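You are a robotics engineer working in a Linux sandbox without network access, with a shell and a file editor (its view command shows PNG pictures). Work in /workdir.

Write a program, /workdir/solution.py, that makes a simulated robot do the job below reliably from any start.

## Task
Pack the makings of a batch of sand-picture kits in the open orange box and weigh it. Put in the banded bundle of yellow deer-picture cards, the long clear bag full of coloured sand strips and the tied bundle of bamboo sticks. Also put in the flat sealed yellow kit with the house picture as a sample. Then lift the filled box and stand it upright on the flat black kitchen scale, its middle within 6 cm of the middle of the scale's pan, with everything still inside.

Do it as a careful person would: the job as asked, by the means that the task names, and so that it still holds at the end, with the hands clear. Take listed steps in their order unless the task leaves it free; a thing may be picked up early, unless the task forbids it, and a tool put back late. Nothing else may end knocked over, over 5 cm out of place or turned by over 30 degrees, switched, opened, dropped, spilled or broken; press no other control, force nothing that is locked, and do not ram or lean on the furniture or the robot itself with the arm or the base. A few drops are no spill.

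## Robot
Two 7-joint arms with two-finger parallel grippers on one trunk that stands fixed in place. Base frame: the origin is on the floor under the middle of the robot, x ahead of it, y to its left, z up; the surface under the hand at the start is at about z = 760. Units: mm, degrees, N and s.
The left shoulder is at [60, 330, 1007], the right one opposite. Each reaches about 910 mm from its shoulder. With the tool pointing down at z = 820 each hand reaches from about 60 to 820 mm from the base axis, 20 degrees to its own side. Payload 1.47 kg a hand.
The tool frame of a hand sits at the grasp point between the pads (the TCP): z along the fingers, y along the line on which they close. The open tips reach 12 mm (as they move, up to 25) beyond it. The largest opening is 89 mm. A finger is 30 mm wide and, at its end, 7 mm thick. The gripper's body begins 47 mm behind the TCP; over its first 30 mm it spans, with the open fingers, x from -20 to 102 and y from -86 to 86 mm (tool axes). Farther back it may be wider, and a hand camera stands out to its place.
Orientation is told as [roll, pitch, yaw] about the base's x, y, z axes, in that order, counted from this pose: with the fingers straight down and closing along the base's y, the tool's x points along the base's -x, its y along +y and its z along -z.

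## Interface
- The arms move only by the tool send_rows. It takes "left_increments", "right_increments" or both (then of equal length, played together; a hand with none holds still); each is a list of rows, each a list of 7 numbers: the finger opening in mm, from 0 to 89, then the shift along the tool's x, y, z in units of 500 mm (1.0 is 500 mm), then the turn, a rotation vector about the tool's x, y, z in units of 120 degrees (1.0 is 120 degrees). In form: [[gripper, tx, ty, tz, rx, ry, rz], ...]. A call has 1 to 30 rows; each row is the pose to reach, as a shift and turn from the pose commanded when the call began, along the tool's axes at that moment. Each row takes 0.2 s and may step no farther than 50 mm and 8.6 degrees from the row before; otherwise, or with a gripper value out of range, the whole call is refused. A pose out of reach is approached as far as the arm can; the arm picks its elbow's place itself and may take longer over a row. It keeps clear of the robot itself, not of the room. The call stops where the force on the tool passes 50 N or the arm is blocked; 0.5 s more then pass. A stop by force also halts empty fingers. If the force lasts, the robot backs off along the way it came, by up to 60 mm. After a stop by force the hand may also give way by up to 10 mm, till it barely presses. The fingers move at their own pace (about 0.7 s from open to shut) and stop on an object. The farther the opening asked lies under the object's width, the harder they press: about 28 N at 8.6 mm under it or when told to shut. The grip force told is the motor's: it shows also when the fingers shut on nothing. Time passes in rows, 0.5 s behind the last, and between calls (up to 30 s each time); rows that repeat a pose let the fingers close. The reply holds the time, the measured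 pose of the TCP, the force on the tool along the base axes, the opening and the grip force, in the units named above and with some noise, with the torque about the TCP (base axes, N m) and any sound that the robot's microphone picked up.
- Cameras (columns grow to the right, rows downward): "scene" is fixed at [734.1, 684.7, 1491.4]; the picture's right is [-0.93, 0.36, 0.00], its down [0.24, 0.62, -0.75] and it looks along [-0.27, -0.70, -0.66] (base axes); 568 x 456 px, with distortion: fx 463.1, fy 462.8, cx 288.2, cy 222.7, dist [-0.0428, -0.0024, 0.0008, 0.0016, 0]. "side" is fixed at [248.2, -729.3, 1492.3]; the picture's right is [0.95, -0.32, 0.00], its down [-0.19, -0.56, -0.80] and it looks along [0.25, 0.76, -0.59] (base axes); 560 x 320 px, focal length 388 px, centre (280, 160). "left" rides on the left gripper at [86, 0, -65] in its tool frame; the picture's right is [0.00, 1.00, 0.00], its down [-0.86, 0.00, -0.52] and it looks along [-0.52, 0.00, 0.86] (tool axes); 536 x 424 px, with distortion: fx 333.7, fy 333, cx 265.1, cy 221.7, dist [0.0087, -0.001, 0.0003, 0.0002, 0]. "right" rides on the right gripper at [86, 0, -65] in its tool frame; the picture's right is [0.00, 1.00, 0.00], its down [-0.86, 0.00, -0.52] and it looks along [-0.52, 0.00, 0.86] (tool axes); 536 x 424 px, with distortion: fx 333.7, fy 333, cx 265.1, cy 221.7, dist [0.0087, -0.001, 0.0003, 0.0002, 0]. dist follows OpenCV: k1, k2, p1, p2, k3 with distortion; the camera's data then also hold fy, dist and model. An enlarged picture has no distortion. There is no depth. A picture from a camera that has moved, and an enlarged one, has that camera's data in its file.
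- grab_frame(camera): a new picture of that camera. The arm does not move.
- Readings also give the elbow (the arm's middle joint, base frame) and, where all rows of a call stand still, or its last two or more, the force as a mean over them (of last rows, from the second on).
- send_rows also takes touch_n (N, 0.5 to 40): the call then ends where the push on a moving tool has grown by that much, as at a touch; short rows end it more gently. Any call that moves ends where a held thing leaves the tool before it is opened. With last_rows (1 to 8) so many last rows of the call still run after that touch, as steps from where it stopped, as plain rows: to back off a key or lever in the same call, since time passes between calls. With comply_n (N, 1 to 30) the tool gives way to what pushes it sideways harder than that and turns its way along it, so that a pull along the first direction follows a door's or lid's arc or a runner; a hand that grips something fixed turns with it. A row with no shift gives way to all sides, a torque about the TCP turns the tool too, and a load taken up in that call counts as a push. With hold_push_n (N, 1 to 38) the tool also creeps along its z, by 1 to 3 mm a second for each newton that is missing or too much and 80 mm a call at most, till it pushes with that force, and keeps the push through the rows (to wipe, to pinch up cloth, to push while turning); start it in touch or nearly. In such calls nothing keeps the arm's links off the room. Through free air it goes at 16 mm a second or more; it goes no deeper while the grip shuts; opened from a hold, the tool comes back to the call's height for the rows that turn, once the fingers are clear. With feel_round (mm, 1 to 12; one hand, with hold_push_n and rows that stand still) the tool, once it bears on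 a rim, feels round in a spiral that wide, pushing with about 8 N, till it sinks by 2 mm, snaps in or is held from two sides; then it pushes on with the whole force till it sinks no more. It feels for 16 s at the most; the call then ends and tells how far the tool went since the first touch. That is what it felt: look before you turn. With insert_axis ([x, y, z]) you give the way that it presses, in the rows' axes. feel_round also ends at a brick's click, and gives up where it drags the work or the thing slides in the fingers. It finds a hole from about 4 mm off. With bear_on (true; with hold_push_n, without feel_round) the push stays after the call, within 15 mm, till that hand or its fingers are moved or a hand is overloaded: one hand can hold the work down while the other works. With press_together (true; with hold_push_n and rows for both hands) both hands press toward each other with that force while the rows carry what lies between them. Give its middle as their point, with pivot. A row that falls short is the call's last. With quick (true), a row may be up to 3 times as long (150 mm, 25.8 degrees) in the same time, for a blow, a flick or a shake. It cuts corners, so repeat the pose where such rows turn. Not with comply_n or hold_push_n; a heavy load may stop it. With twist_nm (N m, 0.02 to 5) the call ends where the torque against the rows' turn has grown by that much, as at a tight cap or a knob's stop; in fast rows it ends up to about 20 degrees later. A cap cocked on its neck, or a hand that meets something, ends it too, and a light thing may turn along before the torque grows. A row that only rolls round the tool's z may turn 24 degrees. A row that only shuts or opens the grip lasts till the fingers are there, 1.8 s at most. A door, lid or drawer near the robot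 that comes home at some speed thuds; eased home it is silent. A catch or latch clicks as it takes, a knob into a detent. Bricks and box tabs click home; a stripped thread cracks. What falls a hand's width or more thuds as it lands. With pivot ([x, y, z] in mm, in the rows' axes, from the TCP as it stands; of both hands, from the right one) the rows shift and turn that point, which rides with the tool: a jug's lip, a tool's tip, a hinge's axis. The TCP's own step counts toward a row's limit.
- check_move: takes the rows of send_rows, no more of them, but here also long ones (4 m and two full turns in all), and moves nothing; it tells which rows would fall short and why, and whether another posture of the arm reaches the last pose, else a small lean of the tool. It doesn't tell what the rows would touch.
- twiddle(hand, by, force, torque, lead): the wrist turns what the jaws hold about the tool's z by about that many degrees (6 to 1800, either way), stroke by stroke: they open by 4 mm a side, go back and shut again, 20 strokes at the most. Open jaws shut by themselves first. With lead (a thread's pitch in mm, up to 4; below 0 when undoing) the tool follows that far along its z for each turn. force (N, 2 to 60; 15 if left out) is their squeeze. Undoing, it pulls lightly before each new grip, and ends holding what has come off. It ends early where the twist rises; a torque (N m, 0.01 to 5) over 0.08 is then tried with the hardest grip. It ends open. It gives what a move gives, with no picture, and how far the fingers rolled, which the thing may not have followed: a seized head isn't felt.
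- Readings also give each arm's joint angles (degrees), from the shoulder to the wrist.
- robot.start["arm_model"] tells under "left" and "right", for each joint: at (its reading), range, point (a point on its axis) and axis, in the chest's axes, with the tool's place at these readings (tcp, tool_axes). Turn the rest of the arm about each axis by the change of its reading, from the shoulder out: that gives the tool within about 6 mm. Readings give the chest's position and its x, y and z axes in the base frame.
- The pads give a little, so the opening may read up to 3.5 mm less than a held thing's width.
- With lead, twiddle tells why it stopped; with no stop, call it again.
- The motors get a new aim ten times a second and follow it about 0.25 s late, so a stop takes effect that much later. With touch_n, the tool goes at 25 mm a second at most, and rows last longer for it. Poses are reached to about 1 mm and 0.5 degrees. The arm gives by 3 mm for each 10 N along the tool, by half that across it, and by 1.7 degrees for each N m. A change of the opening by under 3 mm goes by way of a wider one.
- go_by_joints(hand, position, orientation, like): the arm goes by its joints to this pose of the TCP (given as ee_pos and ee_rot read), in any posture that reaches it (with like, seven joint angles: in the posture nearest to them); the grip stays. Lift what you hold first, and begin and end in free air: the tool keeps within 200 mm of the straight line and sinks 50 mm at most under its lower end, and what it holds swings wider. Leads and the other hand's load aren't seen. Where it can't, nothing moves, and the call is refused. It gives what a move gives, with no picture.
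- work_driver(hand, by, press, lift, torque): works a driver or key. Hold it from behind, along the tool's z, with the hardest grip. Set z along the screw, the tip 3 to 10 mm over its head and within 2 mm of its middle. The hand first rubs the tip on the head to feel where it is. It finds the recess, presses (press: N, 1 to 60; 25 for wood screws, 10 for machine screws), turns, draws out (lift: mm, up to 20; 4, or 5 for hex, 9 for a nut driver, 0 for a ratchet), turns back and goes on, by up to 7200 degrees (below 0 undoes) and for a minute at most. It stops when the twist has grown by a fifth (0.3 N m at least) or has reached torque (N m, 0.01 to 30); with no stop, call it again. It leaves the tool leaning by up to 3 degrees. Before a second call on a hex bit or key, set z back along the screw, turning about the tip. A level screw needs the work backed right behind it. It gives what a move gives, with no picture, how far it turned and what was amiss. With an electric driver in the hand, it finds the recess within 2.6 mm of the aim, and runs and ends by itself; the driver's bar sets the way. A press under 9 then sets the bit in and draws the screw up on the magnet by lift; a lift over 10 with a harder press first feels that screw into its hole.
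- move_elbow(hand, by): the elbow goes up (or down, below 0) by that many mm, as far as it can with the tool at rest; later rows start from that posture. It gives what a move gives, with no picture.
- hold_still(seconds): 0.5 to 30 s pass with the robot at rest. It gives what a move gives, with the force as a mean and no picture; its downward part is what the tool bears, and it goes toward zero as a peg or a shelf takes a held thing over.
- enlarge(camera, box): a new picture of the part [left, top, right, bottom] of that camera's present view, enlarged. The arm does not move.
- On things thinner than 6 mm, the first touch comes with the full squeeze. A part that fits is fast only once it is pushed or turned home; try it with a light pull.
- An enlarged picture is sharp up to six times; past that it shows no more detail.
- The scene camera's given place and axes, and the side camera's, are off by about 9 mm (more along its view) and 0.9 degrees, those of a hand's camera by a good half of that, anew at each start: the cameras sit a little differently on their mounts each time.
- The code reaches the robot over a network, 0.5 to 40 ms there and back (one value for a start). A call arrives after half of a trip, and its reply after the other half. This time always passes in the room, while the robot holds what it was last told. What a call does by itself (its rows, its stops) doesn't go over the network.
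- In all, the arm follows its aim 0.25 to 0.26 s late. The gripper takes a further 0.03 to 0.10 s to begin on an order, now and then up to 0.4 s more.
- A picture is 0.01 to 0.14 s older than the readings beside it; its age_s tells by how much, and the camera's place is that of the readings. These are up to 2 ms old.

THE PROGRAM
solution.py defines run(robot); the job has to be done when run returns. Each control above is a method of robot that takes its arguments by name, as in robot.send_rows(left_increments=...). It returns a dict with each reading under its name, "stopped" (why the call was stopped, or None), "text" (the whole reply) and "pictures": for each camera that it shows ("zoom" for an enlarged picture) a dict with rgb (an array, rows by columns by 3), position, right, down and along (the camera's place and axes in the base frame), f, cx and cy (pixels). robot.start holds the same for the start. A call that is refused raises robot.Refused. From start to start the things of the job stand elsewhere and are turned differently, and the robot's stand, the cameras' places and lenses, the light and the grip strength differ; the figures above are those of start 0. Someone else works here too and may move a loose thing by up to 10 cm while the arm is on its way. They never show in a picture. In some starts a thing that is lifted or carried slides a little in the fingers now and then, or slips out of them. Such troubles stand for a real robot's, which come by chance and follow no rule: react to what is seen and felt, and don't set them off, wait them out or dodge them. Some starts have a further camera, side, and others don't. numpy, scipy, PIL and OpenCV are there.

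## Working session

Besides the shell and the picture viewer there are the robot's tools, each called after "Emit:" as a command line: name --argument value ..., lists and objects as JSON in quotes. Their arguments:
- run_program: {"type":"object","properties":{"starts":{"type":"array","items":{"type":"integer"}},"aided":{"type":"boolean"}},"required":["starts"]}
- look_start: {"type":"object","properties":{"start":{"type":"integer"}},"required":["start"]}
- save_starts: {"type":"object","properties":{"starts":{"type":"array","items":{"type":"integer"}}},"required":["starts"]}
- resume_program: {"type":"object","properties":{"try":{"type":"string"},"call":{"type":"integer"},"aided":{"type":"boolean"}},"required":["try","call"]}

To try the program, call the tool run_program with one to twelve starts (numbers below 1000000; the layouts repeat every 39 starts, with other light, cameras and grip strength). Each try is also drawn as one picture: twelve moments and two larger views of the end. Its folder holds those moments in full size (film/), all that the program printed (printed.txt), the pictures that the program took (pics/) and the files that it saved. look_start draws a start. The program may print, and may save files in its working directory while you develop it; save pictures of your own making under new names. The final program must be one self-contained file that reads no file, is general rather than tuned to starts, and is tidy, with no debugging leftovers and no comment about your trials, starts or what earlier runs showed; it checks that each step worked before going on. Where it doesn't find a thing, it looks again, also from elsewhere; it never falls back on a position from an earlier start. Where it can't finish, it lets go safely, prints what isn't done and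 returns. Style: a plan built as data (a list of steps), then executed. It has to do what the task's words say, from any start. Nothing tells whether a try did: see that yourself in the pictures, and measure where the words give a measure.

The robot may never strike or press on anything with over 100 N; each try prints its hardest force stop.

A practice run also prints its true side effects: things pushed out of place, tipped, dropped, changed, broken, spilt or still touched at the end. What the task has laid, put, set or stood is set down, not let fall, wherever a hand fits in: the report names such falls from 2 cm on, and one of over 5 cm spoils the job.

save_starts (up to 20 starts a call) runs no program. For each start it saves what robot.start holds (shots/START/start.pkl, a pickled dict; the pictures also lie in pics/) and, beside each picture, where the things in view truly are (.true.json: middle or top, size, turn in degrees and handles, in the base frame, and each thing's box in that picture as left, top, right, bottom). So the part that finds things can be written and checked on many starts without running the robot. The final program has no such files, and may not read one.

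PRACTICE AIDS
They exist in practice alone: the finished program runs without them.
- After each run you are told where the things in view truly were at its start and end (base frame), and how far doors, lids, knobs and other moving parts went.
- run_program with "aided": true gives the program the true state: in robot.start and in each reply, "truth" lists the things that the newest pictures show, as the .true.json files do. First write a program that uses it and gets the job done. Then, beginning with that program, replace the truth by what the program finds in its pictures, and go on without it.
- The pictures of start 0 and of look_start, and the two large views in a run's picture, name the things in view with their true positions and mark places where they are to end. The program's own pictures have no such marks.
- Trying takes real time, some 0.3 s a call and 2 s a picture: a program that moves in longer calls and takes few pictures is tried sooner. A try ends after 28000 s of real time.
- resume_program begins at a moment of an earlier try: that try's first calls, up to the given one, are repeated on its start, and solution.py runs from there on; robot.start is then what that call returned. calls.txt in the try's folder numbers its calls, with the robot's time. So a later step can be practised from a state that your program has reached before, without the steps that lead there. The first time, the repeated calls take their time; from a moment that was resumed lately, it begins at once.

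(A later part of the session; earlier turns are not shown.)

View /workdir/v/a.png

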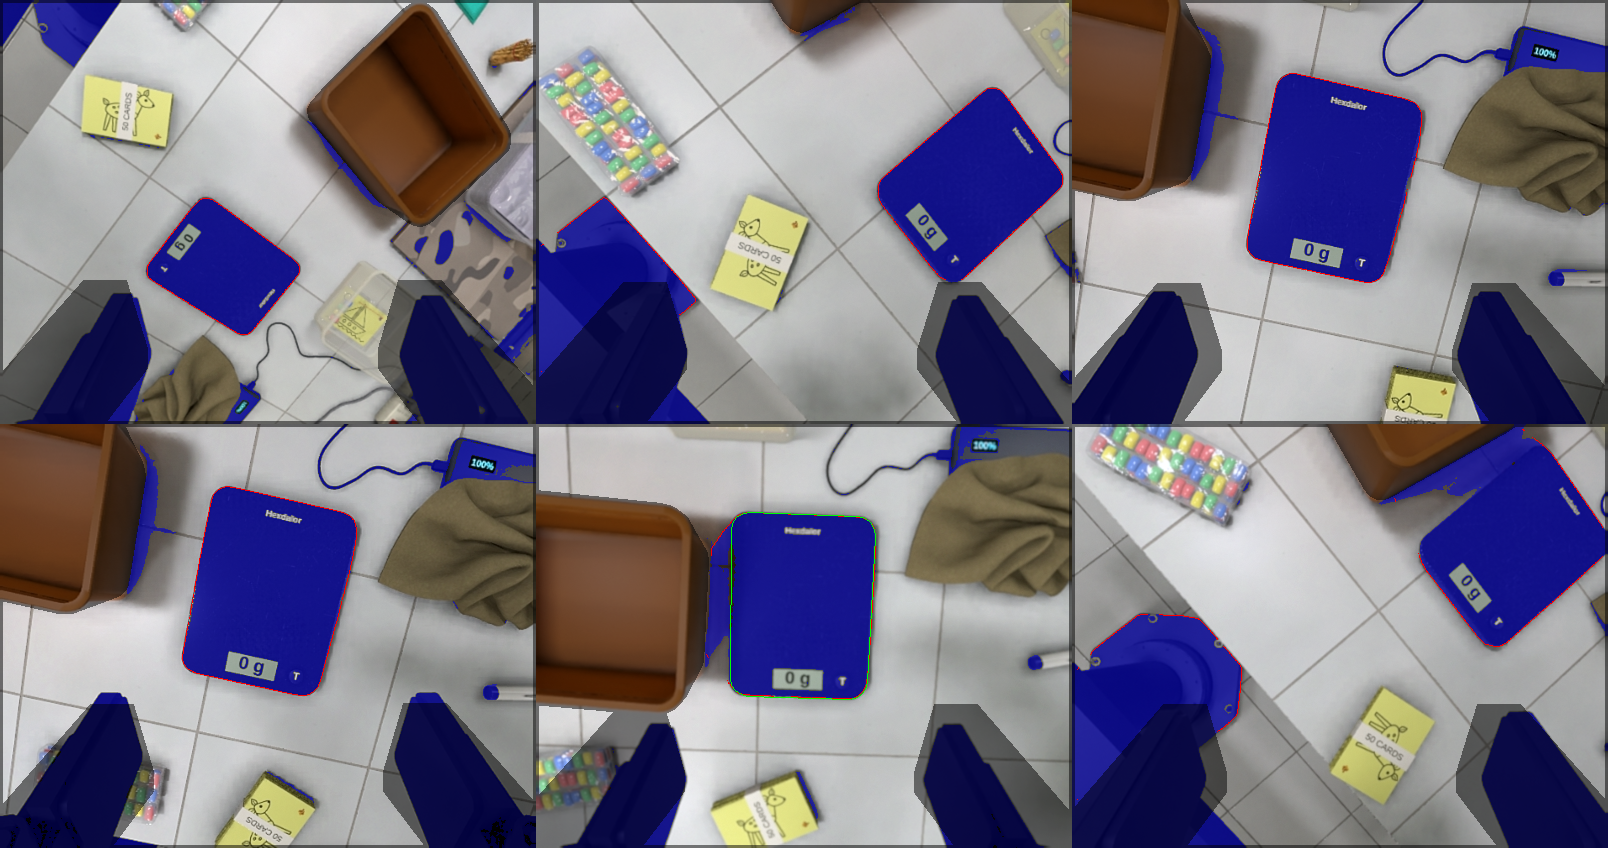

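```bash
cd /workdir && ls -la . src && cat src/a_geometry.py src/b_planning.py
```

```text
.:
total 284
drwxr-xr-x 10 agent agent   4096 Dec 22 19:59 .
drwxr-xr-x 22 root  root    4096 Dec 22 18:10 ..
drwx------  3 agent agent   4096 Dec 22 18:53 .config
drwxr-xr-x  2 agent agent   4096 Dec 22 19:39 __pycache__
-rwxr-xr-x  1 agent agent    192 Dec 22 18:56 build.sh
-rw-r--r--  1 agent agent   1214 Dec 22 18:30 cam0.py
-rw-r--r--  1 agent agent    778 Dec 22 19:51 data.py
-rw-r--r--  1 agent agent   1066 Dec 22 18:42 dev.py
-rw-r--r--  1 agent agent    209 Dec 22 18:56 devaid.py
-rw-r--r--  1 agent agent   2933 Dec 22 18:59 devlog.py
-rw-r--r--  1 agent agent 130888 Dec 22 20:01 find.pkl
-rw-r--r--  1 agent agent   2129 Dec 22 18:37 lib0.py
-rw-r--r--  1 agent agent    664 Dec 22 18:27 mont.py
-rw-r--r--  1 agent agent   3913 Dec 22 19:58 mounts.pkl
drwxr-xr-x  2 agent agent   4096 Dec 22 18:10 pics
drwxr-xr-x 37 agent agent   4096 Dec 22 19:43 runs
-rw-r--r--  1 agent agent    335 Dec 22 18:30 sh.py
drwxr-xr-x 41 agent agent   4096 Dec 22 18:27 shots
-rw-r--r--  1 agent agent  37363 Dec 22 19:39 solution.py
drwxr-xr-x  2 agent agent   4096 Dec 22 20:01 src
drwxr-xr-x  3 agent agent   4096 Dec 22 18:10 start0
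-rw-r--r--  1 agent agent    795 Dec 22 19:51 t_cal.py
-rw-r--r--  1 agent agent    652 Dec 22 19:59 t_e.py
-rw-r--r--  1 agent agent   2265 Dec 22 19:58 t_find.py
-rw-r--r--  1 agent agent   1036 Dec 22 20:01 t_m.py
-rw-r--r--  1 agent agent   1005 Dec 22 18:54 t_plan.py
-rw-r--r--  1 agent agent   2300 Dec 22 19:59 t_shape.py
-rw-r--r--  1 agent agent    639 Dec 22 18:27 tools_list.py
drwxr-xr-x  2 agent agent   4096 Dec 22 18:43 v
-rw-r--r--  1 agent agent   1178 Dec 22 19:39 x_data.py
-rw-r--r--  1 agent agent   2097 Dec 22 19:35 x_kit.py

src:
total 72
drwxr-xr-x  2 agent agent  4096 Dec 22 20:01 .
drwxr-xr-x 10 agent agent  4096 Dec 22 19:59 ..
-rw-r--r--  1 agent agent  8768 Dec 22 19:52 a_geometry.py
-rw-r--r--  1 agent agent  7632 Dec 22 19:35 b_planning.py
-rw-r--r--  1 agent agent  6154 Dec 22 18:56 c_motion.py
-rw-r--r--  1 agent agent  8906 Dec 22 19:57 d_camera.py
-rw-r--r--  1 agent agent 10470 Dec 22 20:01 e_finding.py
-rw-r--r--  1 agent agent  9278 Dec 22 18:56 f_job.py
"""Pack the makings of a batch of sand-picture kits in the orange box and stand it on the scale.

Lengths are in mm and angles in degrees, in the base frame. A pose is a 4 x 4 matrix. A thing's
frame sits at its middle, with x along its length and z up when it lies the usual way.
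"""
from dataclasses import dataclass
from functools import cached_property, lru_cache

import cv2
import numpy as np
from scipy.optimize import least_squares
from scipy.spatial.transform import Rotation

PLAN = [
    ("survey", None, "find the things"),
    ("pack", "cards", "put the bundle of deer cards in the box"),
    ("pack", "bag", "put the bag of sand strips in the box"),
    ("pack", "sticks", "put the bundle of bamboo sticks in the box"),
    ("pack", "kit", "put the sealed house kit in the box"),
    ("weigh", "box", "stand the filled box on the scale"),
]

# ---------------------------------------------------------------- the robot and the things

TABLE = 760.0
HANDS = ("left", "right")
SIDE = {"left": 1.0, "right": -1.0}
SHOULDER = {"left": np.array([60.0, 330.0, 1007.0]), "right": np.array([60.0, -330.0, 1007.0])}
UPPER_ARM, FOREARM, FOREARM_BEND = 297.7, 351.2, 12.75
WRIST_OFFSET, WRIST_TO_TCP = 76.0, 247.0
WIDEST = 89.0

SIZE = {
    "cards": np.array([118.0, 77.0, 20.0]),
    "bag": np.array([158.0, 77.0, 24.0]),
    "sticks": np.array([31.0, 31.0, 64.0]),
    "kit": np.array([136.0, 92.0, 7.0]),
    "box": np.array([250.0, 190.0, 110.0]),
    "scale": np.array([220.0, 170.0, 18.0]),
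}
BOX_INSIDE = np.array([114.0, 84.0])     # half the clear length and width
BOX_FLOOR = 3.0
BOX_LIP = 10.0                           # thickness of the rim
KIT_SLAB = 3.0                           # the kit is a thin slab with a raised strip of sand pods,
KIT_STRIP = np.array([-40.0, -5.0])      # which is the only part of it that the jaws can span
KIT_STRIP_SIZE = np.array([28.0, 57.0])

PAN_OFFSET = 18.0                        # from the scale's middle to its pan's, away from the display


class Trouble(Exception):
    """An attempt did not work out; the step may look again and retry."""


# ---------------------------------------------------------------- geometry

def shift(x=0.0, y=0.0, z=0.0):
    x, y, z = np.broadcast_arrays(x, y, z)
    out = np.tile(np.eye(4), x.shape + (1, 1))
    out[..., :3, 3] = np.stack([x, y, z], -1)
    return out


def turn(axis, degrees):
    angle = np.radians(degrees)
    i, j = {"x": (1, 2), "y": (2, 0), "z": (0, 1)}[axis]
    out = np.tile(np.eye(4), np.shape(angle) + (1, 1))
    out[..., i, i] = out[..., j, j] = np.cos(angle)
    out[..., j, i] = np.sin(angle)
    out[..., i, j] = -np.sin(angle)
    return out


def spin(rotvec):
    out = np.eye(4)
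    out[:3, :3] = Rotation.from_rotvec(rotvec, degrees=True).as_matrix()
    return out


DOWN = turn("y", 180.0)


def inv(pose):
    return np.linalg.inv(pose)


def apply(pose, points):
    return points @ np.swapaxes(pose[..., :3, :3], -1, -2) + pose[..., None, :3, 3]


def unit(vector):
    return vector / (np.linalg.norm(vector, axis=-1, keepdims=True) + 1e-9)


def wrap(degrees, period=360.0):
    return (degrees + period / 2) % period - period / 2


def heading(pose):
    return np.degrees(np.arctan2(pose[..., 1, 0], pose[..., 0, 0]))


def angle_between(a, b):
    return np.degrees(Rotation.from_matrix(a[:3, :3].T @ b[:3, :3]).magnitude())


def distance(a, b):
    return np.linalg.norm(a[:3, 3] - b[:3, 3])


def corners(size):
    return np.array([[x, y, z] for x in (-0.5, 0.5) for y in (-0.5, 0.5) for z in (-0.5, 0.5)]) * size


def polyline(points, spacing=14.0):
    points = np.array(points, float)
    parts = [np.linspace(a, b, int(np.ceil(np.linalg.norm(b - a) / spacing)), endpoint=False)
             for a, b in zip(points, points[1:])]
    return np.vstack(parts + [points[-1:]])


def outline(size):
    """Points round the bottom and the top of a block."""
    x, y, z = size / 2
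    return np.vstack([polyline([(x, y, h), (-x, y, h), (-x, -y, h), (x, -y, h), (x, y, h)], 30)[:-1]
                      for h in (-z, z)])


def tip_reach(opening):
    """How far the fingertips stand beyond the TCP; they swing on a 55 mm link."""
    return np.sqrt(55.0 ** 2 - (opening / 2 - 9.0) ** 2) - 29.9


def hand_parts(opening):
    """The hand as convex parts in the tool frame, each given by lines of points on its edges."""
    y, tip = opening / 2, tip_reach(opening)
    link = (np.interp(opening, [0, 30, 77, 89], [56, 65, 82, 86]),
            np.interp(opening, [0, 30, 77, 89], [-38, -46, -62, -68]))
    parts = []
    for s in (-1, 1):
        parts.append([[(16 * e, s * y, tip), (16 * e, s * (y + 7), tip), (12 * e, s * (y + 12), tip - 9),
                       (15 * e, s * (y + 12), tip - 38), (14 * e, s * (y + 17), tip - 46)] for e in (-1, 1)])
        parts.append([[(8 * e, s * (y + 17), tip - 46), (8 * e, s * link[0], link[1]), (8 * e, s * 52, -85)]
                      for e in (-1, 1)])
    parts.append([[(e * 21, s * 44, -47), (e * 33, s * 42, -115), (e * 37, s * 30, -150), (e * 30, s * 36, -200)]
                  for e in (-1, 1) for s in (-1, 1)]
                 + [[(e * 22, 0, -47), (e * 38, 0, -150), (e * 40, 0, -200)] for e in (-1, 1)]
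                 + [[(0, s * 52, -47), (0, s * 52, -200)] for s in (-1, 1)])
    parts.append([[(74, s * 14, -77), (96, s * 14, -65), (109, s * 14, -86), (89, s * 14, -99)] for s in (-1, 1)]
                 + [[(74, 0, -82), (36, 0, -114)]])
    parts.append([[(-32, s * 17, -80), (-57, s * 17, -80), (-57, s * 17, -120)] for s in (-1, 1)])
    return [np.vstack([polyline(line) for line in part]) for part in parts]


@lru_cache(maxsize=None)
def hand_points(opening):
    return np.vstack(hand_parts(opening))


def coordinates(poses, points, frame):
    """x, y and z in the given frame of points that ride on poses; each has a row for every pose."""
    relative = (inv(frame) @ poses).astype(np.float32)
    points = np.vstack([points.T, np.ones(len(points))]).astype(np.float32)
    return (relative[..., i, :] @ points for i in range(3))


def block_gap(poses, points, block, size):
    """Least distance from the points on each pose to a block; below 0 where they are in it."""
    x, y, z = (np.abs(c) - float(half) for c, half in zip(coordinates(poses, points, block), size / 2))
    outside = np.sqrt(np.maximum(x, 0) ** 2 + np.maximum(y, 0) ** 2 + np.maximum(z, 0) ** 2)
    return (outside + np.minimum(np.maximum(np.maximum(x, y), z), 0)).min(-1)


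def wall_gap(poses, points, box):
    """Least distance from the points on each pose to the walls and rim, seen from inside the box."""
    x, y, z = coordinates(poses, points, box)
    inside = np.minimum(float(BOX_INSIDE[0]) - np.abs(x), float(BOX_INSIDE[1]) - np.abs(y))
    return np.maximum(inside, z - float(SIZE["box"][2] / 2)).min(-1)


def arm_margins(hand, tool):
    """For tool poses: spare reach, the wrist's bend, and the roll of the last joint (elbow up)."""
    axis = tool[..., :3, 2]
    to_wrist = tool[..., :3, 3] - WRIST_TO_TCP * axis - SHOULDER[hand]
    across = unit(to_wrist - np.sum(to_wrist * axis, -1, keepdims=True) * axis)
    to_wrist = to_wrist - WRIST_OFFSET * across
    span = np.linalg.norm(to_wrist, axis=-1)
    dip = np.arccos(np.clip((FOREARM ** 2 + span ** 2 - UPPER_ARM ** 2) / (2 * FOREARM * span), -1, 1))
    slope = np.arcsin(to_wrist[..., 2] / span) - dip - np.radians(FOREARM_BEND)
    level = unit(to_wrist * [1, 1, 0])
    forearm = level * np.cos(slope)[..., None] + np.sin(slope)[..., None] * [0, 0, 1]
    bend = np.degrees(np.arctan2(np.sum(forearm * across, -1), np.sum(forearm * axis, -1)))
    roll = np.degrees(np.arctan2(np.sum(forearm * tool[..., :3, 1], -1), np.sum(forearm * tool[..., :3, 0], -1)))
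    return UPPER_ARM + FOREARM - span, bend, roll


def comfort(hand, tool):
    """How far tool poses lie inside what the arm does well, on a scale like a clearance in mm."""
    spare, bend, roll = arm_margins(hand, tool)
    return np.minimum(np.minimum(spare - 3, bend - 4), (160 - np.abs(roll)) / 2)


def search(score, ranges, count=3000, rounds=8):
    """The parameters within ranges that score best: sample widely, then breed the best samples."""
    random = np.random.default_rng(0)
    low, high = np.array(ranges, float).T
    samples = random.uniform(low, high, (count, len(low)))
    values = score(samples)
    for spread in np.geomspace(0.12, 0.01, rounds):
        best = np.argsort(-values)[:count // 50]
        young = np.repeat(samples[best], 12, 0)
        young = np.clip(young + random.normal(size=young.shape) * spread * (high - low), low, high)
        samples, values = np.vstack([samples[best], young]), np.concatenate([values[best], score(young)])
    return samples[np.argmax(values)], values.max()
# ---------------------------------------------------------------- planning grasps and places

AMPLE = 10.0                             # a clearance beyond which more is worth little
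CARRY = TABLE + SIZE["box"][2] + 25.0    # underside of a thing on its way over the rim


@dataclass
class Thing:
    """A thing as it lies: a level pose at its middle, and its length, width and height that way."""
    name: str
    pose: np.ndarray
    size: np.ndarray

    @property
    def top(self):
        return self.pose[2, 3] + self.size[2] / 2

    @property
    def bottom(self):
        return self.pose[2, 3] - self.size[2] / 2

    @property
    def round(self):
        return self.size[0] == self.size[1]

    @property
    def outline(self):
        if not self.round:
            return outline(self.size)
        ring = apply(turn("z", np.arange(0, 360, 30)), np.array([[0.5, 0, -0.5], [0.5, 0, 0.5]]) * self.size)
        return ring.reshape(-1, 3)

    def lies_in(self, box):
        return np.all(np.abs((inv(box.pose) @ self.pose)[:2, 3]) < BOX_INSIDE)


@dataclass
class Grasp:
    hand: str
    tool: np.ndarray     # the tool's pose in the thing's frame
    width: float         # what the jaws close on
    margin: float = 0.0  # least clearance in taking the thing up and laying it down
    score: float = 0.0

    @property
    def opening(self):
        return min(WIDEST, self.width + 20)

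    @property
    def release(self):
        return min(WIDEST, self.width + 8)


def grasp_family(thing, flip):
    """The ways to hold a thing from above: width, parameter ranges and a map from those to tool poses.

    The parameters are the turn round the thing, the pitch, the shift along it and the grip's depth.
    """
    if thing.name == "kit":
        width = KIT_STRIP_SIZE[1]
        height = KIT_SLAB + tip_reach(width) - thing.size[2] / 2
        tool = shift(*KIT_STRIP, height) @ turn("z", flip) @ DOWN
        return width, [(0, 0)] * 4, lambda p: np.tile(tool, (len(p), 1, 1))
    width, deepest = thing.size[1], min(38.0, thing.size[2] - 3.0)

    def tools(p):
        pitch = np.radians(p[:, 1])
        height = thing.size[2] / 2 - p[:, 3] + tip_reach(width - 3) * np.cos(pitch) + 16 * np.abs(np.sin(pitch))
        return turn("z", flip + p[:, 0]) @ shift(p[:, 2] + 10 * np.sin(pitch), 0, height) @ turn("y", p[:, 1]) @ DOWN

    swing, along = (90.0, 0.0) if thing.round else (0.0, thing.size[0] * 0.22)
    return width, [(-swing, swing), (-40, 40), (-along, along), (min(24.0, deepest), deepest)], tools


def raised(tool, underside):
    """Tool poses lifted so far that a thing with its underside at this height clears the rim."""
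    return shift(z=CARRY - underside) @ tool


def arm_margin(hand, tool, underside):
    return np.minimum(comfort(hand, tool), comfort(hand, raised(tool, underside)) + 8)


def pick_margin(hand, tool, opening, thing, box, others):
    """Least clearance of the open hand at these tool poses, and of the arm to its limits."""
    points = hand_points(opening)
    margin = wall_gap(tool, points, box.pose) if thing.lies_in(box) else block_gap(tool, points, box.pose, box.size)
    for other in others:
        if distance(other.pose, thing.pose) < 250:
            margin = np.minimum(margin, block_gap(tool, points, other.pose, other.size) + 4)
    return np.minimum(margin + 2, arm_margin(hand, tool, thing.bottom))


def place_ranges(thing):
    """A place is given by x, y and turn in the box, and by a slight lean for where reach is short."""
    lean = 0.0 if thing.round else 12.0
    return [(-half, half) for half in (*BOX_INSIDE, 180.0, lean, lean)]


def place_poses(p, thing, box, base):
    """Poses in the box with the thing's lowest corner on the base, or on the floor if there is none."""
    lean = turn("x", p[:, 3]) @ turn("y", p[:, 4])
    height = np.abs(lean[:, 2, :3]) @ thing.size / 2
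    level = base.top if base else box.bottom + BOX_FLOOR
    return box.pose @ shift(p[:, 0], p[:, 1], level + height - box.pose[2, 3]) @ turn("z", p[:, 2]) @ lean


def place_score(grasp, p, thing, box, contents, base):
    """Least clearance when laying the thing down this way, and a small reward for doing it neatly."""
    poses = place_poses(p, thing, box, base)
    tool, points, body = poses @ grasp.tool, hand_points(grasp.release), thing.outline
    level = base.top if base else box.bottom
    margin = np.minimum(wall_gap(tool, points, box.pose), wall_gap(poses, body, box.pose))
    room, neat = np.full(len(p), 30.0), -1.0 * np.hypot(p[:, 3], p[:, 4])
    for other in contents:
        if other is base:
            off = np.abs((inv(other.pose) @ poses)[:, :2, 3])
            margin = np.minimum(margin, (other.size[:2] / 2 - off).min(-1) - 10)
            neat = neat + 0.1 * (level - TABLE)
        elif other.top > level - 2:
            room = np.minimum(room, block_gap(poses, body, other.pose, other.size * [1, 1, 30]))
            if not thing.round:
                room = np.minimum(room, block_gap(other.pose, other.outline, poses, thing.size * [1, 1, 30]))
            margin = np.minimum(margin, block_gap(tool, points, other.pose, other.size) + 3)
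    margin = np.minimum(np.minimum(margin, room + 2), arm_margin(grasp.hand, tool, level))
    if not thing.round:
        neat = neat - 0.03 * np.hypot(p[:, 0], p[:, 1])
    return margin, neat + 0.05 * room


def worth(margin):
    return np.minimum(margin, AMPLE) + 0.1 * np.clip(margin - AMPLE, 0, 15) + np.minimum(margin - 6, 0)


def bases_for(thing, contents):
    """What a thing may be laid on: the floor, and for a flat thing also the flat things already in."""
    flat = [c for c in contents if c.size[1] > 60 and c.name != "kit"]
    return [None] + (flat if thing.size[2] < 35 else [])


def plan_grasps(thing, box, contents, others):
    """Grasps, best first, with which the thing can both be taken up and be laid in the box."""
    found = []
    for hand in HANDS:
        for flip in (0.0, 180.0):
            width, ranges, tools = grasp_family(thing, flip)

            def pick(p):
                grasp = Grasp(hand, tools(p), width)
                return pick_margin(hand, thing.pose @ grasp.tool, grasp.opening, thing, box, others)

            def parts(p, base):
                margin, neat = place_score(Grasp(hand, tools(p), width), p[:, 4:], thing, box, contents, base)
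                return np.minimum(margin, pick(p)), neat - 0.04 * np.abs(p[:, 1:3]).sum(-1) + 0.15 * p[:, 3]

            if search(pick, ranges, 300, 3)[1] < -5:
                continue
            for base in bases_for(thing, contents):
                p, score, margin = best_of(lambda p: parts(p, base), ranges + place_ranges(thing))
                found.append(Grasp(hand, tools(p[None])[0], width, margin, score))
                found[-1].p = p
    return sorted(found, key=lambda grasp: -grasp.score)


def best_of(parts, ranges, count=3000):
    """Search for a good clearance together with a reward: the parameters, their score and clearance."""
    def score(p):
        margin, reward = parts(p)
        return worth(margin) + reward

    p, value = search(score, ranges, count)
    return p, value, parts(p[None])[0][0]


def plan_place(thing, grasp, box, contents):
    """Where in the box to lay a held thing: its pose and the least clearance."""
    found = []
    for base in bases_for(thing, contents):
        p, score, margin = best_of(lambda p: place_score(grasp, p, thing, box, contents, base), place_ranges(thing))
        found.append((score, place_poses(p[None], thing, box, base)[0], margin))
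    return max(found, key=lambda place: place[0])[1:]
```

```bash
cd /workdir && cat src/c_motion.py src/d_camera.py
```

```text
# ---------------------------------------------------------------- moving the arms

SAFE = TABLE + 165.0     # at this height of the TCP an empty hand clears everything on the table


def split(tool):
    """A tool's orientation as a twist about the vertical, then a tilt (rotation vector) from straight down."""
    upright = tool @ DOWN
    x, y, z, w = Rotation.from_matrix(upright[:3, :3]).as_quat()
    twist = np.degrees(2 * np.arctan2(z, w))
    return twist, Rotation.from_matrix((turn("z", -twist) @ upright)[:3, :3]).as_rotvec(degrees=True)


def bearing(hand, tool):
    x, y, _ = tool[:3, 3] - SHOULDER[hand]
    return np.degrees(np.arctan2(y, x))


def eased(count):
    """Fractions of a way, with a gentle start and end; no step is longer than 1 / count."""
    steps = np.array([0.3, 0.7] + [1.0] * max(count - 2, 0) + [0.7, 0.3])
    return np.cumsum(steps) / steps.sum()


def straight(start, end, step):
    """Poses along the straight way between two poses that differ little in orientation."""
    rotvec = Rotation.from_matrix(end[:3, :3] @ start[:3, :3].T).as_rotvec(degrees=True)
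    count = int(np.ceil(max(distance(start, end) / step, np.linalg.norm(rotvec) / 5)))
    poses = []
    for share in eased(count):
        pose = spin(rotvec * share) @ start
        pose[:3, 3] = start[:3, 3] + share * (end[:3, 3] - start[:3, 3])
        poses.append(pose)
    return poses


def sweep(hand, start, end, step=40.0, swing=6.5, roll=None):
    """Poses along a way through free air that turns the wrist the way round that its last joint allows."""
    (twist0, tilt0), (twist1, tilt1) = split(start), split(end)
    middle0 = bearing(hand, start) + (0.0 if roll is None else SIDE[hand] * roll) + 180
    middle1 = bearing(hand, end) + 180
    twist0, twist1 = middle0 + wrap(twist0 - middle0), middle1 + wrap(twist1 - middle1)
    swung = np.hypot(twist1 - twist0, np.linalg.norm(tilt1 - tilt0))
    poses = []
    for share in eased(int(np.ceil(max(distance(start, end) / step, swung / swing)))):
        pose = turn("z", twist0 + share * (twist1 - twist0)) @ spin(tilt0 + share * (tilt1 - tilt0)) @ DOWN
        pose[:3, 3] = start[:3, 3] + share * (end[:3, 3] - start[:3, 3])
        short = np.clip(15 - arm_margins(hand, pose)[0], 0, 400 * min(share, 1 - share))
        pose[:3, 3] -= short * unit((pose[:3, 3] - SHOULDER[hand]) * [1, 1, 0])
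        poses.append(pose)
    return poses


def within_steps(start, poses):
    """The same way, with poses put in wherever a step would be too long for one row."""
    out = []
    for pose in poses:
        if distance(start, pose) > 46 or angle_between(start, pose) > 8:
            out += straight(start, pose, 40)
        else:
            out.append(pose)
        start = pose
    return out


class Arms:
    """Moves in the base frame, on top of the robot's rows."""

    def __init__(self, robot):
        self.robot = robot
        self.readings = dict(robot.start)
        self.jaws = {hand: WIDEST for hand in HANDS}

    def pose(self, hand):
        roll, pitch, yaw = self.readings[hand + "_ee_rot"]
        return shift(*self.readings[hand + "_ee_pos"]) @ turn("z", yaw) @ turn("y", pitch) @ turn("x", roll) @ DOWN

    def width(self, hand):
        return self.readings[hand + "_grip_width"]

    def squeezes(self, hand):
        return self.readings[hand + "_finger_force"] > 8 and self.width(hand) > 3

    def rows(self, hand, poses):
        steps = inv(self.pose(hand)) @ np.array(poses)
        turns = Rotation.from_matrix(steps[:, :3, :3]).as_rotvec(degrees=True)
        rows = np.column_stack([np.full(len(steps), self.jaws[hand]), steps[:, :3, 3] / 500, turns / 120])
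        return {hand + "_increments": rows.tolist()}

    def send(self, **arguments):
        reply = self.robot.send_rows(**arguments)
        self.readings.update(reply)
        return reply["stopped"]

    def follow(self, hand, poses, **options):
        """Run through poses; gives the reason if the robot stopped on the way."""
        while poses:
            here = self.pose(hand)
            poses = within_steps(here, poses)
            count = next((i for i, pose in enumerate(poses) if i == 30 or angle_between(here, pose) > 170), len(poses))
            stopped = self.send(**self.rows(hand, poses[:count]), **options)
            if stopped:
                return stopped
            poses = poses[count:]
        return None

    def run(self, hand, poses, **options):
        """Run through poses, all the way."""
        stopped = self.follow(hand, poses, **options)
        if stopped:
            raise Trouble(f"the {hand} arm {stopped}")
        if distance(self.pose(hand), poses[-1]) > 8 or angle_between(self.pose(hand), poses[-1]) > 5:
            raise Trouble(f"the {hand} arm fell short")

    def way(self, hand, goal, height=SAFE, **pace):
        """From here to a pose in free air: straight up to the given height if need be, then across."""
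        here = self.pose(hand)
        above = shift(z=max(0.0, height - here[2, 3])) @ here
        rise = straight(here, above, 30) if distance(here, above) > 3 else []
        return rise + sweep(hand, above, goal, roll=self.readings[hand + "_joint angles"][6], **pace)

    def can_follow(self, hand, poses):
        picked = np.unique(np.linspace(0, len(poses) - 1, 30).round().astype(int))
        try:
            reply = self.robot.check_move(**self.rows(hand, [poses[i] for i in picked]))
        except self.robot.Refused:
            return False
        return "would fall short" not in reply["text"]

    def go(self, hand, goal):
        if distance(self.pose(hand), goal) > 3 or angle_between(self.pose(hand), goal) > 2:
            self.run(hand, self.way(hand, goal))

    def feel(self, hand, goal, force, step=5.0):
        """Move straight towards a pose and stop at a touch; tells whether there was one."""
        return self.follow(hand, straight(self.pose(hand), goal, step), touch_n=force)

    def grip(self, hand, opening):
        self.jaws[hand] = float(np.clip(opening, 0, WIDEST))
        return self.send(**{hand + "_increments": [[self.jaws[hand], 0, 0, 0, 0, 0, 0]] * 4})
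# ---------------------------------------------------------------- cameras

CAMERA_AT = np.array([86.0, 0.0, -65.0])
CAMERA_SLANT = 31.2


def view_pose(hand, target, reach, twist=None, slant=0.0, towards=0.0):
    """A tool pose whose camera sees a point from this far, as near as may be to the wished direction.

    The view is slanted from the vertical by slant, towards the compass direction towards.
    """
    wished = slant * np.array([np.cos(np.radians(towards)), np.sin(np.radians(towards))])
    aim = inv(shift(*CAMERA_AT) @ turn("y", -CAMERA_SLANT + 7) @ shift(z=reach))

    def tools(p):
        lean = turn("y", -p[:, 0]) @ turn("x", p[:, 1])
        return shift(*target) @ lean @ turn("z", p[:, 2]) @ DOWN @ aim

    def score(p):
        tool = tools(p)
        margin = np.minimum(comfort(hand, tool), tool[:, 2, 3] - SAFE + 20)
        tilt = np.degrees(np.arccos(np.clip(-tool[:, 2, 2], -1, 1)))
        value = np.minimum(margin, 20) - 0.2 * np.linalg.norm(p[:, :2] - wished, axis=-1) - 0.3 * np.maximum(tilt - 32, 0)
        return value if twist is None else value - 0.05 * np.abs(wrap(p[:, 2] - twist))

    return tools(search(score, [(-60, 60), (-60, 60), (-180, 180)], 1500, 6)[0][None])[0]


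def table_colour(rgb):
    """The colour of the near-white table top in a picture."""
    pixels = cv2.blur(rgb, (3, 3))[::4, ::4].reshape(-1, 3)
    pale = pixels[(pixels.min(-1) > 0.78 * pixels.max(-1)) & (pixels.max(-1) < 252) & (pixels.max(-1) > 70)]
    if len(pale) < 300:
        return np.full(3, 200.0, np.float32)
    brightness = pale.sum(-1)
    return np.median(pale[brightness >= np.median(brightness)], 0)


class View:
    """A picture, freed of distortion and colour cast, with the pose of its camera (z along the view)."""

    def __init__(self, picture):
        self.told = np.eye(4)
        self.told[:3] = np.column_stack([picture[key] for key in ("right", "down", "along", "position")])
        self.pose = self.told
        self.focal = picture["f"]
        self.centre = np.array([picture["cx"], picture["cy"]])
        lens = np.array([[self.focal, 0, self.centre[0]], [0, picture.get("fy", self.focal), self.centre[1]], [0, 0, 1]])
        ideal = lens.copy()
        ideal[1, 1] = self.focal
        rgb = np.asarray(picture["rgb"], np.uint8)
        self.shape = rgb.shape[:2]
        maps = cv2.initUndistortRectifyMap(lens, np.array(picture.get("dist", [0.0] * 5), float), None, ideal,
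                                           self.shape[::-1], cv2.CV_32FC1)
        rgb = cv2.remap(rgb, *maps, cv2.INTER_CUBIC, borderMode=cv2.BORDER_REPLICATE).astype(np.float32)
        self.rgb = rgb * (200 / table_colour(rgb))
        self.hue, self.saturation, self.value = cv2.split(cv2.cvtColor(cv2.GaussianBlur(self.rgb, (0, 0), 0.7), cv2.COLOR_RGB2HSV))
        self.clear = np.zeros(self.shape, np.uint8)
        self.clear[3:-3, 3:-3] = 1

    @property
    def eye(self):
        return self.pose[:3, 3]

    @cached_property
    def bare_table(self):
        pale = ((self.saturation < 0.14) & (self.value > 90)).astype(np.float32)
        return cv2.blur(pale, (19, 19)) > 0.93

    def project(self, points):
        local = (points - self.eye) @ self.pose[:3, :3]
        return self.centre + self.focal * local[..., :2] / np.maximum(local[..., 2:], 10.0)

    def slopes(self, pixels):
        flat = (np.asarray(pixels, float) - self.centre) / self.focal
        return np.concatenate([flat, np.ones_like(flat[..., :1])], -1)

    def at_height(self, pixels, height):
        rays = self.slopes(pixels) @ self.pose[:3, :3].T
        return self.eye + rays * (height - self.eye[2]) / np.minimum(rays[..., 2:], -0.02)

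    def silhouette(self, points):
        mask = np.zeros(self.shape, np.uint8)
        pixels = np.clip(self.project(points), -5000, 5000)
        return cv2.fillConvexPoly(mask, cv2.convexHull(np.round(pixels).astype(np.int32)), 1)

    def hide(self, parts):
        """Mark what these convex parts, given by points, may cover."""
        for points in parts:
            ahead = points[(points - self.eye) @ self.pose[:3, 2] > 25]
            if len(ahead) > 2:
                self.clear[cv2.dilate(self.silhouette(ahead), np.ones((21, 21))) > 0] = 0

    def flatten(self, image, plane, half, step):
        """The image as it falls on a plane: rows run along the plane's y and columns along its x."""
        x, y = np.meshgrid(*(np.arange(-h, h + step / 2, step) for h in half))
        points = apply(plane, np.stack([x, y, 0 * x], -1))
        pixels = self.project(points).astype(np.float32)
        return cv2.remap(image, pixels[..., 0], pixels[..., 1], cv2.INTER_LINEAR), points


def matches(first, second, step=1.25, half=11, reach=14):
    """Pixels at which two views show the same small patch near the table."""
    middle = (first.at_height(first.centre, TABLE) + second.at_height(second.centre, TABLE)) / 2
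    flats, usable = [], True
    for view in (first, second):
        grey, points = view.flatten(view.rgb.mean(-1), shift(*middle), (380, 380), step)
        flats.append(cv2.GaussianBlur(grey, (0, 0), 1.2) - cv2.GaussianBlur(grey, (0, 0), 6.0))
        usable = usable & (view.flatten(view.clear, shift(*middle), (380, 380), step)[0] > 0)
    room = 2 * (half + reach) + 1
    usable = cv2.erode(usable.astype(np.uint8), np.ones((room, room)), borderValue=0)
    spots = cv2.goodFeaturesToTrack(flats[0], 150, 0.005, 8, mask=usable, blockSize=7)
    pairs = []
    for x, y in ([] if spots is None else spots[:, 0].astype(int)):
        patch = flats[0][y - half:y + half + 1, x - half:x + half + 1]
        around = flats[1][y - half - reach:y + half + reach + 1, x - half - reach:x + half + reach + 1]
        likeness = cv2.matchTemplate(around, patch, cv2.TM_CCOEFF_NORMED)
        _, best, _, (u, v) = cv2.minMaxLoc(likeness)
        if best < 0.85 or not 0 < min(u, v) <= max(u, v) < 2 * reach:
            continue
        peak = likeness[v - 1:v + 2, u - 1:u + 2]
        slope = np.array([peak[1, 2] - peak[1, 0], peak[2, 1] - peak[0, 1]]) / 2
        cross = (peak[2, 2] + peak[0, 0] - peak[0, 2] - peak[2, 0]) / 4
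        bend = np.array([[peak[1, 2] + peak[1, 0] - 2 * best, cross], [cross, peak[2, 1] + peak[0, 1] - 2 * best]])
        sharpest, bluntest = np.linalg.eigvalsh(bend)
        if bluntest < min(-0.015, 0.3 * sharpest):
            moved = np.append(np.array([u, v]) - reach - np.linalg.solve(bend, slope), 0) * step
            pairs.append([first.project(points[y, x]), second.project(points[y, x] + moved)])
    return np.array(pairs).reshape(-1, 2, 2)


def softened(misses, scale):
    """Residuals that grow only slowly beyond the scale, so that outliers weigh little."""
    return np.sign(misses) * np.sqrt(np.log1p((misses / scale) ** 2))


def calibrate(views):
    """How a hand's camera really sits on its mount, or None if the views have too little in common.

    Rays to the same patch have to meet, and for a patch of bare table they meet at the table's height.
    """
    ends, bare = [[], []], []
    for i, first in enumerate(views):
        for second in views[i + 1:]:
            pairs = matches(first, second)
            bare += [first.bare_table[round(y), round(x)] for x, y in pairs[:, 0]]
            for side, view in enumerate((first, second)):
                ends[side] += [(view.told, slope) for slope in view.slopes(pairs[:, side])]
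    if len(bare) < 40:
        return None
    ends = [[np.array(part) for part in zip(*side)] for side in ends]

    def mount(p):
        return shift(*p[:3]) @ spin(p[3:])

    def differences(p):
        """Between the two rays to each patch: in where they meet the table, and in how they lean."""
        found = []
        for told, slopes in ends:
            poses = told @ mount(p)
            rays = np.einsum("nij,nj->ni", poses[:, :3, :3], slopes)
            lean = rays[:, :2] / rays[:, 2:]
            found.append(np.array([poses[:, :2, 3] + lean * (TABLE - poses[:, 2:3, 3]), lean]))
        return found[1] - found[0]

    def misses(p, parallax, scale):
        apart = differences(p)[0]
        doubt = np.hypot(1, np.where(bare, 0.0, 150.0) * np.linalg.norm(parallax, axis=-1))
        along = np.sum(apart * unit(parallax), -1) / doubt
        across = np.sum(apart[:, ::-1] * [1, -1] * unit(parallax), -1)
        misses.apart=along[bare]; misses.across=across
        return np.concatenate([softened(along, scale), softened(across, scale), p / [4, 4, 4, 0.5, 0.5, 0.5]])

    p = np.zeros(6)
    for scale in (6.0, 2.0, 1.0, 0.5):
        fit = least_squares(misses, p, args=(differences(p)[1], scale), x_scale=[1, 1, 1, 0.1, 0.1, 0.1])
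        p = fit.x
    calibrate.info = (len(bare), sum(bare), np.median(np.abs(misses.apart)).round(2), np.median(np.abs(misses.across)).round(2), p.round(2), (0.7*np.sqrt(np.diag(np.linalg.inv(fit.jac.T@fit.jac)))).round(2))
    return mount(p)
```

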